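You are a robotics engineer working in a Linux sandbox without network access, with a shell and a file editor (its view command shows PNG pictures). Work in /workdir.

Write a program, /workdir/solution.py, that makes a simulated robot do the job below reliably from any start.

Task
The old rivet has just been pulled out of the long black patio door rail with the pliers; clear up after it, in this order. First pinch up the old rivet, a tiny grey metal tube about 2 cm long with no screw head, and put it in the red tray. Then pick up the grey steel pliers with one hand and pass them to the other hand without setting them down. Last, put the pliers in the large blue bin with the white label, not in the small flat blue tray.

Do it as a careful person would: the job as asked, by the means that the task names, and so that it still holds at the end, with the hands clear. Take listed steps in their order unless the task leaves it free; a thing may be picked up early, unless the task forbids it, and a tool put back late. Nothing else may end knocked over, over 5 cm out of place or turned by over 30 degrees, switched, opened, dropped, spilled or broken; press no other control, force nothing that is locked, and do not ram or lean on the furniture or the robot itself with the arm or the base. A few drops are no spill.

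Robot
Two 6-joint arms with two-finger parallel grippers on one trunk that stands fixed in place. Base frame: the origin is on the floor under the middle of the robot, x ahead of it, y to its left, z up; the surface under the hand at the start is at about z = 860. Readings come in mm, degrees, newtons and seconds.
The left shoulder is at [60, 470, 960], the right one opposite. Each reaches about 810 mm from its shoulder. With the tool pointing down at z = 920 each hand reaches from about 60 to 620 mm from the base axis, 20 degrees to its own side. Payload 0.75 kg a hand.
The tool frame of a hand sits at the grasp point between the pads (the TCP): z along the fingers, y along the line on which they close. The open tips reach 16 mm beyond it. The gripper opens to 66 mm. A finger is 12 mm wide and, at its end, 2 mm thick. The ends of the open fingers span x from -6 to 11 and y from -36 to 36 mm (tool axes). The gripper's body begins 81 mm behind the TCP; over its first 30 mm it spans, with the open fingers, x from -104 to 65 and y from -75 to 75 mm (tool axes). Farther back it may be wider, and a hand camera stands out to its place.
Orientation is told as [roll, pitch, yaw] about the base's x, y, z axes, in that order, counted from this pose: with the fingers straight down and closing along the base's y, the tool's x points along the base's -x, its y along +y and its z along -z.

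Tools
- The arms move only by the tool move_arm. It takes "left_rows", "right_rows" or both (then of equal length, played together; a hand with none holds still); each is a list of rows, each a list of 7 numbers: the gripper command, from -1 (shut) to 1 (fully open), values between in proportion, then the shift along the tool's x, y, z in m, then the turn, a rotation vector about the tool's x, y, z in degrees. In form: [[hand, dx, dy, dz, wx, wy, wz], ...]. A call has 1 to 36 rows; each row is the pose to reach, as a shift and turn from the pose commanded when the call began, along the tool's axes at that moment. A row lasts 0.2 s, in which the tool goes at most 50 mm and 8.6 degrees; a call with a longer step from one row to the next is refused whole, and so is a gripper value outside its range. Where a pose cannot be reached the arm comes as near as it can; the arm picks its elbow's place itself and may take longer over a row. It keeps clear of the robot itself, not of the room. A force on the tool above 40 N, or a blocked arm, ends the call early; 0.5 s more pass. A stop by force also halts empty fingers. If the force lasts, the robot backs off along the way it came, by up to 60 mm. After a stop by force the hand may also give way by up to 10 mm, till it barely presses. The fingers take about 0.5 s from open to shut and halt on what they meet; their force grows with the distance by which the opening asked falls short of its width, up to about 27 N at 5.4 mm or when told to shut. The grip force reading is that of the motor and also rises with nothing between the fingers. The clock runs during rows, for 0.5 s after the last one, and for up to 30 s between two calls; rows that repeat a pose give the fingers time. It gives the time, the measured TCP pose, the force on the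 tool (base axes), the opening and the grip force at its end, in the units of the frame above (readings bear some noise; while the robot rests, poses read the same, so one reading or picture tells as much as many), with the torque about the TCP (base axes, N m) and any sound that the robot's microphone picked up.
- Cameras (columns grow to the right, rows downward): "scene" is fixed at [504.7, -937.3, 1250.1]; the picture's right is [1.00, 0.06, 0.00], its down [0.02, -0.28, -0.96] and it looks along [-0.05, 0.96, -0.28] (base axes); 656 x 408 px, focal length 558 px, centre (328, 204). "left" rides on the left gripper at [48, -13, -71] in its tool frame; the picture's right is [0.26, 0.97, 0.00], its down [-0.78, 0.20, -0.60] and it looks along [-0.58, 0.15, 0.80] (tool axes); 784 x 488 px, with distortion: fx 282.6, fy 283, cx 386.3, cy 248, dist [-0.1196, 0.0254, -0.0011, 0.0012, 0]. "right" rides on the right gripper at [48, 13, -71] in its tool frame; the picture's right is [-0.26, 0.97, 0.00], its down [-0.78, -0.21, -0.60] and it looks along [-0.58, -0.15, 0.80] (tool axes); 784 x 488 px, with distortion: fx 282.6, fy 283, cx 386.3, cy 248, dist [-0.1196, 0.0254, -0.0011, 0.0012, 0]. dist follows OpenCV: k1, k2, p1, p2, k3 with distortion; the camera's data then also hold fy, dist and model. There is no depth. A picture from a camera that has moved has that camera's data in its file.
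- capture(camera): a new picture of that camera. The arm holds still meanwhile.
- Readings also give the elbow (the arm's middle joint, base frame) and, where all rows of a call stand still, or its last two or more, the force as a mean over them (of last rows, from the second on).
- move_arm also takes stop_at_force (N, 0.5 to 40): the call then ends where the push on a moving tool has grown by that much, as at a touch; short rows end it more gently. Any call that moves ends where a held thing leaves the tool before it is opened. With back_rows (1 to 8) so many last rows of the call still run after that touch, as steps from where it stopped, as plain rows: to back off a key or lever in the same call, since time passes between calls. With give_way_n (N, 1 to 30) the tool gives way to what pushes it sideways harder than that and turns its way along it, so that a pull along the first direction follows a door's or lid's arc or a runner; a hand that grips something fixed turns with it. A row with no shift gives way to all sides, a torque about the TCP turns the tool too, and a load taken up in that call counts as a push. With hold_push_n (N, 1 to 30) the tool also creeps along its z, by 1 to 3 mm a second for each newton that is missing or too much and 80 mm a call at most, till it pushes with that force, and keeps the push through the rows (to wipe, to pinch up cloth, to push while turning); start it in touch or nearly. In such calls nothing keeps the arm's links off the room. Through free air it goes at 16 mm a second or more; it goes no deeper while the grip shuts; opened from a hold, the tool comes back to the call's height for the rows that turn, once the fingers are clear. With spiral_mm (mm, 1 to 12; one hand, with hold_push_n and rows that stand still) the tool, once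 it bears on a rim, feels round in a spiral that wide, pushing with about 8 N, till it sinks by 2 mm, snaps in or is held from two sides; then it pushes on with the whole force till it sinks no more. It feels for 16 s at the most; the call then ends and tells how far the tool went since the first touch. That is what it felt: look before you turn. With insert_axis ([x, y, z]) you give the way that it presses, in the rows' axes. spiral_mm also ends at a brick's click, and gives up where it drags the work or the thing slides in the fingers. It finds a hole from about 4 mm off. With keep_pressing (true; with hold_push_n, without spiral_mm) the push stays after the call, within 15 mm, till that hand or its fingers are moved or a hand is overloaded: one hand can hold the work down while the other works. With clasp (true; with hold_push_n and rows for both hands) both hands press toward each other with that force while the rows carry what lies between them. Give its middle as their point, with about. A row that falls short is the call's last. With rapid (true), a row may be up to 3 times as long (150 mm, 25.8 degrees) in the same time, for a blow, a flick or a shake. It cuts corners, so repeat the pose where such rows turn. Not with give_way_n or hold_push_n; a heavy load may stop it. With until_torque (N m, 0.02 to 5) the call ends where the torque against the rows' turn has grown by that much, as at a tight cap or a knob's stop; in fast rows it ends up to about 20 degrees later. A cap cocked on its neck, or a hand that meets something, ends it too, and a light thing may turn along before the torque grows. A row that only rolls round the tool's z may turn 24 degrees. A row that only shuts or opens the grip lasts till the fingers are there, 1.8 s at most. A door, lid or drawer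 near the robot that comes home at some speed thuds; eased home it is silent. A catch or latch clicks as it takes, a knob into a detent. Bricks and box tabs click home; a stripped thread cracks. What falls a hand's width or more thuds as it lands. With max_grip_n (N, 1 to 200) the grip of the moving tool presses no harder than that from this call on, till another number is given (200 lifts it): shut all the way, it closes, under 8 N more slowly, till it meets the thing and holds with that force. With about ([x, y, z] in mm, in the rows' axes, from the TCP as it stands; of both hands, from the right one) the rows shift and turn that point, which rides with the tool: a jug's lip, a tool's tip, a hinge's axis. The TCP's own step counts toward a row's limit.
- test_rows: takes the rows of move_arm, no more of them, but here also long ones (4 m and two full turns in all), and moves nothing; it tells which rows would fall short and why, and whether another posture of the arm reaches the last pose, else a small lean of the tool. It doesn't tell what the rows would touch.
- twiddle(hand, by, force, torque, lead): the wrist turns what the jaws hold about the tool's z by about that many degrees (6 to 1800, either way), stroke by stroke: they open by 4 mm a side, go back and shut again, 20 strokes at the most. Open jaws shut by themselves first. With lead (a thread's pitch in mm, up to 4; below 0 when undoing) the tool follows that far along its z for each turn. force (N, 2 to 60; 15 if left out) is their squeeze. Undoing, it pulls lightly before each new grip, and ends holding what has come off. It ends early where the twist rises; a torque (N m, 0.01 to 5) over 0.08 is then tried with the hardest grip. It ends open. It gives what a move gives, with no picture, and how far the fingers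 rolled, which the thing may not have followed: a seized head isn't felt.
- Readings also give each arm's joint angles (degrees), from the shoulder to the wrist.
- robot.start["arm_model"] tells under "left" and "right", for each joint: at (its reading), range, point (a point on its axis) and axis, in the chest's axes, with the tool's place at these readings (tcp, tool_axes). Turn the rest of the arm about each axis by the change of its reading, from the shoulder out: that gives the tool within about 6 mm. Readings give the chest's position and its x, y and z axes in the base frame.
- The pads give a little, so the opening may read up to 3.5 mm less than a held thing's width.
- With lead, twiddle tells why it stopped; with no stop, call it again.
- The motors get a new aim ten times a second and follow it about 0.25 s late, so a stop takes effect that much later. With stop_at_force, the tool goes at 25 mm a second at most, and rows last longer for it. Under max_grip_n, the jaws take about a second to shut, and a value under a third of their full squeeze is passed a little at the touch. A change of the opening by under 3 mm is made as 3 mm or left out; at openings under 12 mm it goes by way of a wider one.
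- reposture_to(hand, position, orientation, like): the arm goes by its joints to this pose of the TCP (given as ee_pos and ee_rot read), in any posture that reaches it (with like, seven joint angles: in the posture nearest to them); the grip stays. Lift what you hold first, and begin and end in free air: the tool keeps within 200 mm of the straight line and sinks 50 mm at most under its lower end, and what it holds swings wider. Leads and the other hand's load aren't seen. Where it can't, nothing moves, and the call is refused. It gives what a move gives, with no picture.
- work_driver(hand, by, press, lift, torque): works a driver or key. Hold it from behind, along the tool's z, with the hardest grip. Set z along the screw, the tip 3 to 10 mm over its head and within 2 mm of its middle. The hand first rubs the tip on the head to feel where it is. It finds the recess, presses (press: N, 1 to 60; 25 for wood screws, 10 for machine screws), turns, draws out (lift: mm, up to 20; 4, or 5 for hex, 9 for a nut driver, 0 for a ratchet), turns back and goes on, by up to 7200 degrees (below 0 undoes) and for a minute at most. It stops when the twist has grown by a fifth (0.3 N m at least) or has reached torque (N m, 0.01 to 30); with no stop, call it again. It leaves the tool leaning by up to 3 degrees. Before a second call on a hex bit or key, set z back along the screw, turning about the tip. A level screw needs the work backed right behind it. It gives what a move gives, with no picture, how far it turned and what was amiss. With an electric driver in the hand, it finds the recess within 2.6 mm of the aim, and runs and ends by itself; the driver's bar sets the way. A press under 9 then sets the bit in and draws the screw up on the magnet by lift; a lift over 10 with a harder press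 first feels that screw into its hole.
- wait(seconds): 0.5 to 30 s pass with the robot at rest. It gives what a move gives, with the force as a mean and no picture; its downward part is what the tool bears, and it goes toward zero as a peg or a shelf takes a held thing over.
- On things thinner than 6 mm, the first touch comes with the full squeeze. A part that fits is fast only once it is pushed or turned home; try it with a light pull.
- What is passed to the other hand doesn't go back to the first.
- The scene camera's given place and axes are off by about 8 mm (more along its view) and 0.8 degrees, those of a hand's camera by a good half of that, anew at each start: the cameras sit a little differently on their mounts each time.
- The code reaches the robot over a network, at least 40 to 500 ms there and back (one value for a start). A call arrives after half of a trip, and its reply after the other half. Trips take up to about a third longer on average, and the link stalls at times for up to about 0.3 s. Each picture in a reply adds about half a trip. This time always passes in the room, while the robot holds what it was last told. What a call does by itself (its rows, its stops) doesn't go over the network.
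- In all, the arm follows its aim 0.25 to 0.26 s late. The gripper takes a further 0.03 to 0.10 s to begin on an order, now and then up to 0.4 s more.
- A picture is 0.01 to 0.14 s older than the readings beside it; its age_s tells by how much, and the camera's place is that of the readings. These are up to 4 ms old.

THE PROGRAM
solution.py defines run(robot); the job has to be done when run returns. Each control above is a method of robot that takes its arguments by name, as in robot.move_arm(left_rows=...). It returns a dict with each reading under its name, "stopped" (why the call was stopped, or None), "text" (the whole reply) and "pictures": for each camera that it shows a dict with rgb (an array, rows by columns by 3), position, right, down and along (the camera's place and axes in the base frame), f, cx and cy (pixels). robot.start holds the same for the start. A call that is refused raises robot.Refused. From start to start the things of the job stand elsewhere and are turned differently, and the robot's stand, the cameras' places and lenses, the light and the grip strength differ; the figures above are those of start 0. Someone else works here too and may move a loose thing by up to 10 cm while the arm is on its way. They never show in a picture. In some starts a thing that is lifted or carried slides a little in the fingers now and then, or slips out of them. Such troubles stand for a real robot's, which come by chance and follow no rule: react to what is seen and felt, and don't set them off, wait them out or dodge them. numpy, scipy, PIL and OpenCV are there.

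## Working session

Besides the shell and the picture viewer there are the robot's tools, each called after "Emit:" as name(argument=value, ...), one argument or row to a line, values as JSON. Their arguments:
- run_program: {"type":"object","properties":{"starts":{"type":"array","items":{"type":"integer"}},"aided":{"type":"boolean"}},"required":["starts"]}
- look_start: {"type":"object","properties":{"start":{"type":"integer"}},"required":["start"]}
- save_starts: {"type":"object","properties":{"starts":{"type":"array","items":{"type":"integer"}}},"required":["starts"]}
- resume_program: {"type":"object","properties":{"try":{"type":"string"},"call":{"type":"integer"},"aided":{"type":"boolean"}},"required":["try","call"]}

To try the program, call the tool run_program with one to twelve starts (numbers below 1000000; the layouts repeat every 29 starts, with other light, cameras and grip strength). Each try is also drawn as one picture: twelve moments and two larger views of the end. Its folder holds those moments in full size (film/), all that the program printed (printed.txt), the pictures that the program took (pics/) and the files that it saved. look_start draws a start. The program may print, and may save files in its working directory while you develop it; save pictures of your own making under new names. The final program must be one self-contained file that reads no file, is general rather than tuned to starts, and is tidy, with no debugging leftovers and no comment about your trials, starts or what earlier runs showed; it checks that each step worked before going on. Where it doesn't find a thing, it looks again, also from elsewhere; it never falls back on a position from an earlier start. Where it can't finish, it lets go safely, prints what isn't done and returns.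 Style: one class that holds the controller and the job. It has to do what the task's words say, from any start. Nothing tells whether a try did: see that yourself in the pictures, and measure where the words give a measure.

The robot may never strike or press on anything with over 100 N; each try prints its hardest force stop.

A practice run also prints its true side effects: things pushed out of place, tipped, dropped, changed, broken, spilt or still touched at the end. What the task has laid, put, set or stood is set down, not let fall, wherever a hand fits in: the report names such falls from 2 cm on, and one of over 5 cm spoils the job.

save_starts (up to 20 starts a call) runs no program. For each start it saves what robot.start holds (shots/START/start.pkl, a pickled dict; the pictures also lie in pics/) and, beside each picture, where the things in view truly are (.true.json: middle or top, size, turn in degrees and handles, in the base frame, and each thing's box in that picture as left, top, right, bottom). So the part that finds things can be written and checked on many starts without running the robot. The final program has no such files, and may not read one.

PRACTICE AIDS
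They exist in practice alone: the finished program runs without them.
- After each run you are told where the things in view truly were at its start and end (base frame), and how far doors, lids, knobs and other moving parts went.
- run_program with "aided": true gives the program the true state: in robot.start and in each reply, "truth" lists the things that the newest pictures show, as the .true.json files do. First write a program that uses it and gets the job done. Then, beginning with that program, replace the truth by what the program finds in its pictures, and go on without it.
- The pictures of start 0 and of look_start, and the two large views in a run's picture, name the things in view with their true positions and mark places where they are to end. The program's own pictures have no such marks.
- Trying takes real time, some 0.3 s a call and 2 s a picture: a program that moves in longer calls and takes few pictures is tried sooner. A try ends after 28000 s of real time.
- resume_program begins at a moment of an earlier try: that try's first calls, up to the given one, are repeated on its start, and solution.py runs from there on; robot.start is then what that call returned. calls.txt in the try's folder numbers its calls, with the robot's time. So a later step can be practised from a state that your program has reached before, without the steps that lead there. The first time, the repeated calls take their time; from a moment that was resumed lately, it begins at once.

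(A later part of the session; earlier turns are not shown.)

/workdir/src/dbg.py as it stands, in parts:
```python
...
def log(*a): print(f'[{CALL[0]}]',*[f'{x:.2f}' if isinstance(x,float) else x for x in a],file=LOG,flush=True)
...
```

```bash
cd /workdir/src; grep -n "seize\|touch\|STOP" ../runs/009_start17/log.txt | head -24 | cut -c1-150; awk '{n=substr($1,2)+0; if(n>=56&&n<=72)print}' ../runs/009_start17/log.txt | sed 's/  */ /g' | cut -c1-210
```

```text
39:[12] << touch True
41:[13] << seize 3.40 True
139:[49] << touch True
141:[50] << seize 7.40 True
144:[51] STOP stopped in row 7 (right hand): the held thing left the tool; the commanded pose is now the measured one | right joints allow a turn abou
177:[66] << touch True
179:[67] << seize 6.10 True
183:[68] STOP stopped in row 5 (right hand): the held thing left the tool; the commanded pose is now the measured one | right joints allow a turn abou
218:[83] << touch True
221:[85] << seize 23.40 False
252:[99] << touch True
254:[100] << seize 7.60 True
257:[101] STOP stopped in row 6 (right hand): the held thing left the tool; the commanded pose is now the measured one | right joints allow a turn abo
294:[118] << touch True
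296:[119] << seize 28.10 True
338:[137] << touch True
340:[138] << seize 6.50 True
348:[140] STOP stopped in row 5 (right hand): the force on the tool passed its limit at 40 N (the readings are from after the stop); the commanded pos
389:[176] STOP stopped in row 6 (left hand): the force on the tool passed its limit at 40 N (the readings are from after the stop); the commanded pose
423:[207] STOP stopped in row 26 (left hand): the arm was blocked; the commanded pose is now the measured one | left joints allow a turn about the too
427:[209] STOP stopped in row 7 (left hand): the arm was blocked; the commanded pose is now the measured one | left hand out of reach, approached as f
430:[210] STOP stopped in row 7 (left hand): the arm was blocked; the commanded pose is now the measured one | left joints allow a turn about the tool
433:[211] STOP stopped in row 5 (left hand): the arm was blocked (hand on something outside); the commanded pose is now the measured one | left hand o
436:[212] STOP stopped in row 5 (left hand): the arm was blocked (hand on something outside); the commanded pose is now the measured one | left hand o
[56] move r t 140.60 [652.8, -162.1, 938.9] [-33.2, 21.9, 122.4] F [-2.0, -0.8, -0.6] w 66.10 66.10 g 0.10 
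[56] miss [0.9 1.7 2.1] q [ 33 46 50 -23 52 -87]
[57] find_pliers {pose=<[661. -58.2 865.2] [ -1. -0.6 125.6]> hinge=3.14 shown=1.00 fit=0.88 score=0.45}
[58] move r t 143.50 [679.9, -164.4, 895.5] [-33.9, 21.5, 122.8] F [18.6, 11.7, 2.3] w 66.10 23.90 g 0.00 
[58] miss [ 1.2 0.4 -2.7] q [ 31 54 44 -23 49 -89]
[59] find_pliers {pose=<[660.7 -59.2 866.7] [ -1.1 -1. 125.9]> hinge=3.19 shown=0.73 fit=0.84 score=0.33}
[60] move r t 146.10 [691.9, -165.4, 883.1] [-33.6, 21.4, 123.1] F [-29.5, -17.3, -1.0] w 66.10 23.90 g 0.10 
[60] miss [-1.3 -0. 1. ] q [ 30 59 37 -21 50 -91]
[61] move r t 147.20 [692.6, -165.2, 881.4] [-33.5, 21.4, 123.1] F [-25.6, -14.6, 1.9] w 66.10 23.90 g 0.40 
[62] move r t 148.30 [693.5, -164.9, 881.5] [-33.8, 21.4, 123.0] F [-28.7, -15.8, 2.8] w 66.10 24.10 g 0.50 
[63] move r t 149.40 [696.3, -163.4, 881.4] [-34.2, 21.5, 123.0] F [-30.6, -16.8, 3.8] w 66.10 24.10 g 1.00 
[64] move r t 150.50 [697.6, -162.7, 881.3] [-34.5, 21.5, 122.8] F [-29.9, -15.8, 5.7] w 66.10 24.10 g 0.30 
[65] move r t 151.60 [699.0, -162.3, 881.2] [-34.7, 21.5, 122.8] F [-31.3, -14.7, 8.3] w 66.10 24.10 g 0.80 
[66] move r t 152.70 [700.8, -160.9, 881.3] [-35.4, 21.9, 122.7] F [18.0, 11.7, 8.3] w 66.10 24.10 g 0.40 
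[66] << touch True
[67] move r t 154.40 [702.4, -160.1, 881.3] [-36.2, 21.6, 122.1] F [23.6, 14.4, 6.9] w 66.10 6.10 g 32.80 
[67] << seize 6.10 True
[67] << grasp_pliers True
[67] >> draw_nearer right
[68] move r t 156.20 [699.0, -163.9, 879.9] [-36.3, 21.6, 121.8] F [-15.1, -9.8, 1.3] w 66.10 0.00 g 25.40 stopped in row 5 (right hand): the held thing left the tool; the commanded pose is now the measured one
[68] STOP stopped in row 5 (right hand): the held thing left the tool; the commanded pose is now the measured one | right joints allow a turn about the tool's z of: [260.0, -80.0] stopped in row 5 (right hand):
[68] miss [55.2 64.4 -5.4] q [ 27 39 76 -29 30 -82]
[69] move r t 161.30 [646.7, -225.4, 878.9] [-36.0, 21.3, 121.8] F [21.3, 11.1, -4.8] w 66.10 0.00 g 25.70 
[69] miss [ 2.9 2.9 -2.5] q [ 27 39 76 -30 29 -81]
[70] move r t 163.00 [646.3, -225.7, 879.4] [-36.2, 21.3, 121.8] F [20.2, 10.7, -4.4] w 66.10 14.00 g 0.00 
[70] << draw_nearer None
[70] >> locate_pliers right
[71] move r t 165.70 [609.2, -228.0, 979.9] [-35.5, 21.5, 121.8] F [7.2, 4.2, -1.3] w 66.10 14.00 g 0.10 
[71] miss [ 1.7 -0.8 -1.3] q [ 29 26 78 -24 40 -86]
[72] move r t 171.40 [565.3, -184.3, 1020.9] [3.1, -15.7, 26.5] F [-5.5, -3.0, -2.0] w 66.10 65.50 g 0.00 
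[72] miss [-0.2 1.2 5.9] q [29 38 44 2 83 2]
```

```bash
cd /workdir/src; python3 - <<'E'
import re,glob
for f in sorted(glob.glob('../runs/00[89]_*/log.txt')):
    L=open(f).read().split('\n')
    for i,l in enumerate(L):
        if '<< touch' in l:
            seq=[]; j=i-1
            while 'miss' not in L[j]: seq.append(L[j]); j-=1
            seq.append(L[j-1]); seq=seq[::-1]+[x for x in L[i+1:i+3] if 'move' in x]
            out=[]
            for x in seq:
                m=re.findall(r'\[([-\d., ]+)\]',x)
                if len(m)>=4: p=eval(m[1]); F=eval(m[3]); out.append((p,F))
            p0=out[0][0]; rot=re.findall(r'\[([-\d., ]+)\]',seq[0])[2]
            print(f.split('/')[2],l[:6],p0,rot,'miss',L[j].split('miss')[1].split('q')[0].strip(),' '.join(f'{p[2]-p0[2]:.1f}/{((p[0]-p0[0])**2+(p[1]-p0[1])**2)**.5:.0f}/F{F[2]:.0f}' for p,F in out))
E
```

```text
008_start0 [12] < (368.9, -23.0, 882.0) -0.6, -16.4, 0.8 miss [ 0.3 -0.6  2.2] 0.0/0/F5 -2.6/1/F6 -3.4/1/F12 -3.4/2/F6 -3.3/2/F5 67.9/19/F1
008_start0 [39] < (630.1, -326.8, 885.2) 1.5, 8.1, 178.6 miss [1.8 0.1 5.6] 0.0/0/F6 -2.5/1/F6 -6.8/1/F5 -8.3/1/F10 -8.4/1/F14 -8.2/1/F7 -8.5/2/F6
009_start0 [15] < (371.5, -20.0, 883.5) -4.4, -12.4, 1.1 miss [1.4 0.7 3.2] 0.0/0/F5 -2.9/1/F6 -5.1/1/F11 -5.2/1/F15 -5.1/1/F4 -5.1/1/F5
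009_start0 [48] < (627.1, -326.1, 885.3) 0.9, 7.7, 178.8 miss [ 1.3 -0.1  9.5] 0.0/0/F4 -3.6/1/F2 -6.3/1/F4 -6.9/0/F5 -8.5/1/F12 -8.6/1/F13 -8.1/0/F4 -8.4/0/F2
009_start17 [12] < (368.4, 70.8, 881.3) 7.9, -12.7, -3.9 miss [-0.7  0.5  0.7] 0.0/0/F-2 0.2/2/F8 0.3/2/F8 -0.5/2/F1
009_start17 [49] < (655.7, -144.8, 887.5) -29.3, -14.0, 111.7 miss [ 0.5  0.7 -0.3] 0.0/0/F-2 -0.3/1/F0 -0.2/2/F6 -0.3/3/F9 0.0/6/F14 -1.2/7/F12
009_start17 [66] < (691.9, -165.4, 883.1) -33.6, 21.4, 123.1 miss [-1.3 -0.   1. ] 0.0/0/F-1 -1.7/1/F2 -1.6/2/F3 -1.7/5/F4 -1.8/6/F6 -1.9/8/F8 -1.8/10/F8 -1.8/12/F7
009_start17 [83] < (707.2, -144.5, 884.4) 33.9, -31.2, -43.2 miss [0.5 0.1 0.4] 0.0/0/F0 0.3/1/F4 -0.1/3/F4 -0.2/6/F7 0.1/7/F1 -2.9/8/F3 0.1/10/F6
009_start17 [99] < (703.5, -110.2, 886.6) 36.6, -31.1, -32.3 miss [-0.   0.3  0.3] 0.0/0/F1 0.0/2/F3 -0.2/4/F4 -0.1/6/F6 -0.1/7/F7 0.0/9/F8 -0.5/9/F5
009_start17 [118]  (624.5, -66.8, 882.0) 9.0, -33.8, -0.8 miss [-1.9  1.4 -0.1] 0.0/0/F-1 0.1/1/F3 0.1/1/F4 -0.2/3/F6 0.0/5/F8 0.3/7/F7 -0.4/7/F4
009_start17 [137]  (664.6, -166.8, 877.9) -8.0, 29.2, 174.8 miss [-0.3  1.7  0.7] 0.0/0/F-0 -0.1/0/F4 -0.1/2/F4 -0.3/3/F8 0.1/5/F4 -0.4/5/F7Traceback (most recent call last):
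  File "<stdin>", line 13, in <module>
IndexError: list index out of range
```

```bash
cd /workdir/src; grep -h -o "[a-z]* hand out of reach[^|]\{0,330\}" ../runs/*/log.txt | cut -c1-330 | sed 's/[0-9.]\+/N/g' | sort | uniq -c | sort -rn | head -5; grep -h "move " ../runs/*/log.txt | grep -v "stopped" | grep -o "\['.*" | sed 's/[0-9.]\+/N/g' | cut -c1-300 | sort | uniq -c | sort -rn | head; cat ../runs/009_start0/calls.txt | head -5; ls ../runs/009_start0
```

```text
     33 left hand out of reach, approached as far as the arm can: row N (row N: joint N at its end (N is at the shoulder); short by N mm and N degrees)']
     28 left hand out of reach, approached as far as the arm can: row N (row N: joint N, N at its end (N is at the shoulder); short by N mm and N degrees)']
     10 right hand out of reach, approached as far as the arm can: row N (row N: the arm is stretched; short by N mm and N degrees)']
     10 left hand out of reach, approached as far as the arm can: row N (row N: joint N, N, N at its end (N is at the shoulder); short by N mm and N degrees)']
      7 right hand out of reach, approached as far as the arm can: row N (row N: joint N at its end (N is at the shoulder); short by N mm and N degrees)']
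     30 ['left hand out of reach, approached as far as the arm can: row N (row N: joint N at its end (N is at the shoulder); short by N mm and N degrees)']
     20 ['left hand out of reach, approached as far as the arm can: row N (row N: joint N, N at its end (N is at the shoulder); short by N mm and N degrees)']
     10 ['right hand out of reach, approached as far as the arm can: row N (row N: the arm is stretched; short by N mm and N degrees)']
     10 ['left hand out of reach, approached as far as the arm can: row N (row N: joint N, N, N at its end (N is at the shoulder); short by N mm and N degrees)']
      6 ['right hand out of reach, approached as far as the arm can: row N (row N: joint N at its end (N is at the shoulder); short by N mm and N degrees)']
      4 ['right hand out of reach, approached as far as the arm can: row N (row N: joint N, N at its end (N is at the shoulder); short by N mm and N degrees)']
1 6.8 s move_arm
2 10.4 s move_arm
3 10.5 s capture
4 15.4 s move_arm
5 18.0 s move_arm
calls.txt
film
film.png
log.txt
pics
printed.txt
solution.py
views.pkl
```

```bash
cd /workdir/src; grep -n "right hand out of reach" ../runs/*/log.txt | grep -v STOP | sed 's/.*runs.//; s/  */ /g; s/ F .*row /row /' | cut -c1-200 | head -30
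```

```text
009_start17/log.txt:480:[231] move r t 699.20 [618.9, -150.2, 965.0] [-5.2, 20.3, -178.0]row 6: the arm is stretched; short by 4.0 mm and 0.0 degrees)']
009_start17/log.txt:484:[233] move r t 703.00 [595.9, -150.0, 972.3] [-2.5, 16.2, -174.6]row 3: the arm is stretched; short by 3.0 mm and 1.0 degrees)']
009_start17/log.txt:486:[234] move r t 707.20 [565.3, -151.0, 946.9] [-1.5, 7.4, -155.2]row 15: joint 6 at its end (1 is at the shoulder); short by 3.0 mm and 2.0 degrees)']
009_start17/log.txt:646:[311] move r t 1002.80 [533.1, 79.3, 966.5] [-10.2, -59.1, 98.0]row 1: the arm is stretched; short by 6.0 mm and 1.0 degrees)']
009_start17/log.txt:662:[321] move r t 1053.40 [532.9, 79.4, 967.5] [-10.2, -59.1, 98.0]row 1: the arm is stretched; short by 8.0 mm and 2.0 degrees)']
009_start17/log.txt:679:[332] move r t 1107.60 [532.6, 79.7, 964.3] [-10.2, -59.0, 98.2]row 1: the arm is stretched; short by 8.0 mm and 1.0 degrees)']
009_start17/log.txt:696:[343] move r t 1164.80 [529.7, 82.2, 964.7] [-11.7, -59.2, 100.5]row 2: the arm is stretched; short by 13.0 mm and 4.0 degrees)']
009_start17/log.txt:700:[345] move r t 1168.20 [539.9, 72.7, 958.4] [-12.4, -59.0, 100.6]row 2: the arm is stretched; short by 8.0 mm and 1.0 degrees)']
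009_start17/log.txt:719:[358] move r t 1232.90 [510.7, 94.4, 974.2] [-24.5, -58.9, 118.6]row 3: the arm is stretched; short by 10.0 mm and 2.0 degrees)']
009_start17/log.txt:736:[369] move r t 1291.90 [503.7, 96.3, 969.9] [-24.7, -58.7, 120.6]row 2: the arm is stretched; short by 13.0 mm and 4.0 degrees)']
009_start17/log.txt:753:[380] move r t 1351.50 [501.0, 96.8, 966.2] [-24.7, -58.0, 121.5]row 2: the arm is stretched; short by 7.0 mm and 3.0 degrees)']
009_start17/log.txt:770:[391] move r t 1414.80 [246.6, 93.7, 931.4] [-28.8, -27.2, -155.6]row 18: joint 6 at its end (1 is at the shoulder); short by 9.0 mm and 2.0 degrees)']
009_start17/log.txt:787:[402] move r t 1461.60 [238.3, 87.8, 914.3] [-28.4, -27.9, -150.6]row 2: joint 2, 3 at its end (1 is at the shoulder); short by 9.0 mm and 3.0 degrees)']
009_start17/log.txt:791:[404] move r t 1465.40 [245.2, 85.5, 935.5] [-29.7, -26.4, -150.7]row 1: joint 2, 3 at its end (1 is at the shoulder); short by 7.0 mm and 1.0 degrees)']
009_start17/log.txt:804:[412] move r t 1501.30 [244.9, 86.6, 921.2] [-29.7, -23.2, -146.1]row 3: joint 2, 3 at its end (1 is at the shoulder); short by 5.0 mm and 2.0 degrees)']
009_start17/log.txt:805:[413] move r t 1502.20 [244.8, 86.5, 918.9] [-29.6, -23.4, -146.1]row 1: joint 2, 3 at its end (1 is at the shoulder); short by 24.0 mm and 2.0 degrees)']
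009_start17/log.txt:807:[414] move r t 1503.50 [247.2, 88.5, 903.1] [-29.5, -21.4, -143.5]row 3: joint 2 at its end (1 is at the shoulder); short by 8.0 mm and 1.0 degrees)']
009_start17/log.txt:809:[415] move r t 1504.60 [248.8, 88.4, 892.0] [-28.3, -21.5, -144.1]row 2: joint 2 at its end (1 is at the shoulder); short by 21.0 mm and 2.0 degrees)']
009_start17/log.txt:822:[423] move r t 1541.10 [209.2, 63.4, 901.4] [-29.7, -20.1, -120.7]row 7: joint 6 at its end (1 is at the shoulder); short by 5.0 mm and 2.0 degrees)']
009_start17/log.txt:823:[424] move r t 1542.40 [206.3, 63.7, 900.9] [-29.7, -19.7, -119.6]row 3: joint 6 at its end (1 is at the shoulder); short by 12.0 mm and 2.0 degrees)']
009_start17/log.txt:825:[425] move r t 1543.50 [203.4, 64.0, 900.0] [-29.4, -19.4, -118.6]row 2: joint 6 at its end (1 is at the shoulder); short by 10.0 mm and 3.0 degrees)']
009_start17/log.txt:827:[426] move r t 1545.00 [196.8, 58.0, 862.1] [-27.0, -18.4, -120.4]row 4: the arm would meet the robot's body; short by 15.0 mm and 4.0 degrees)"]
```

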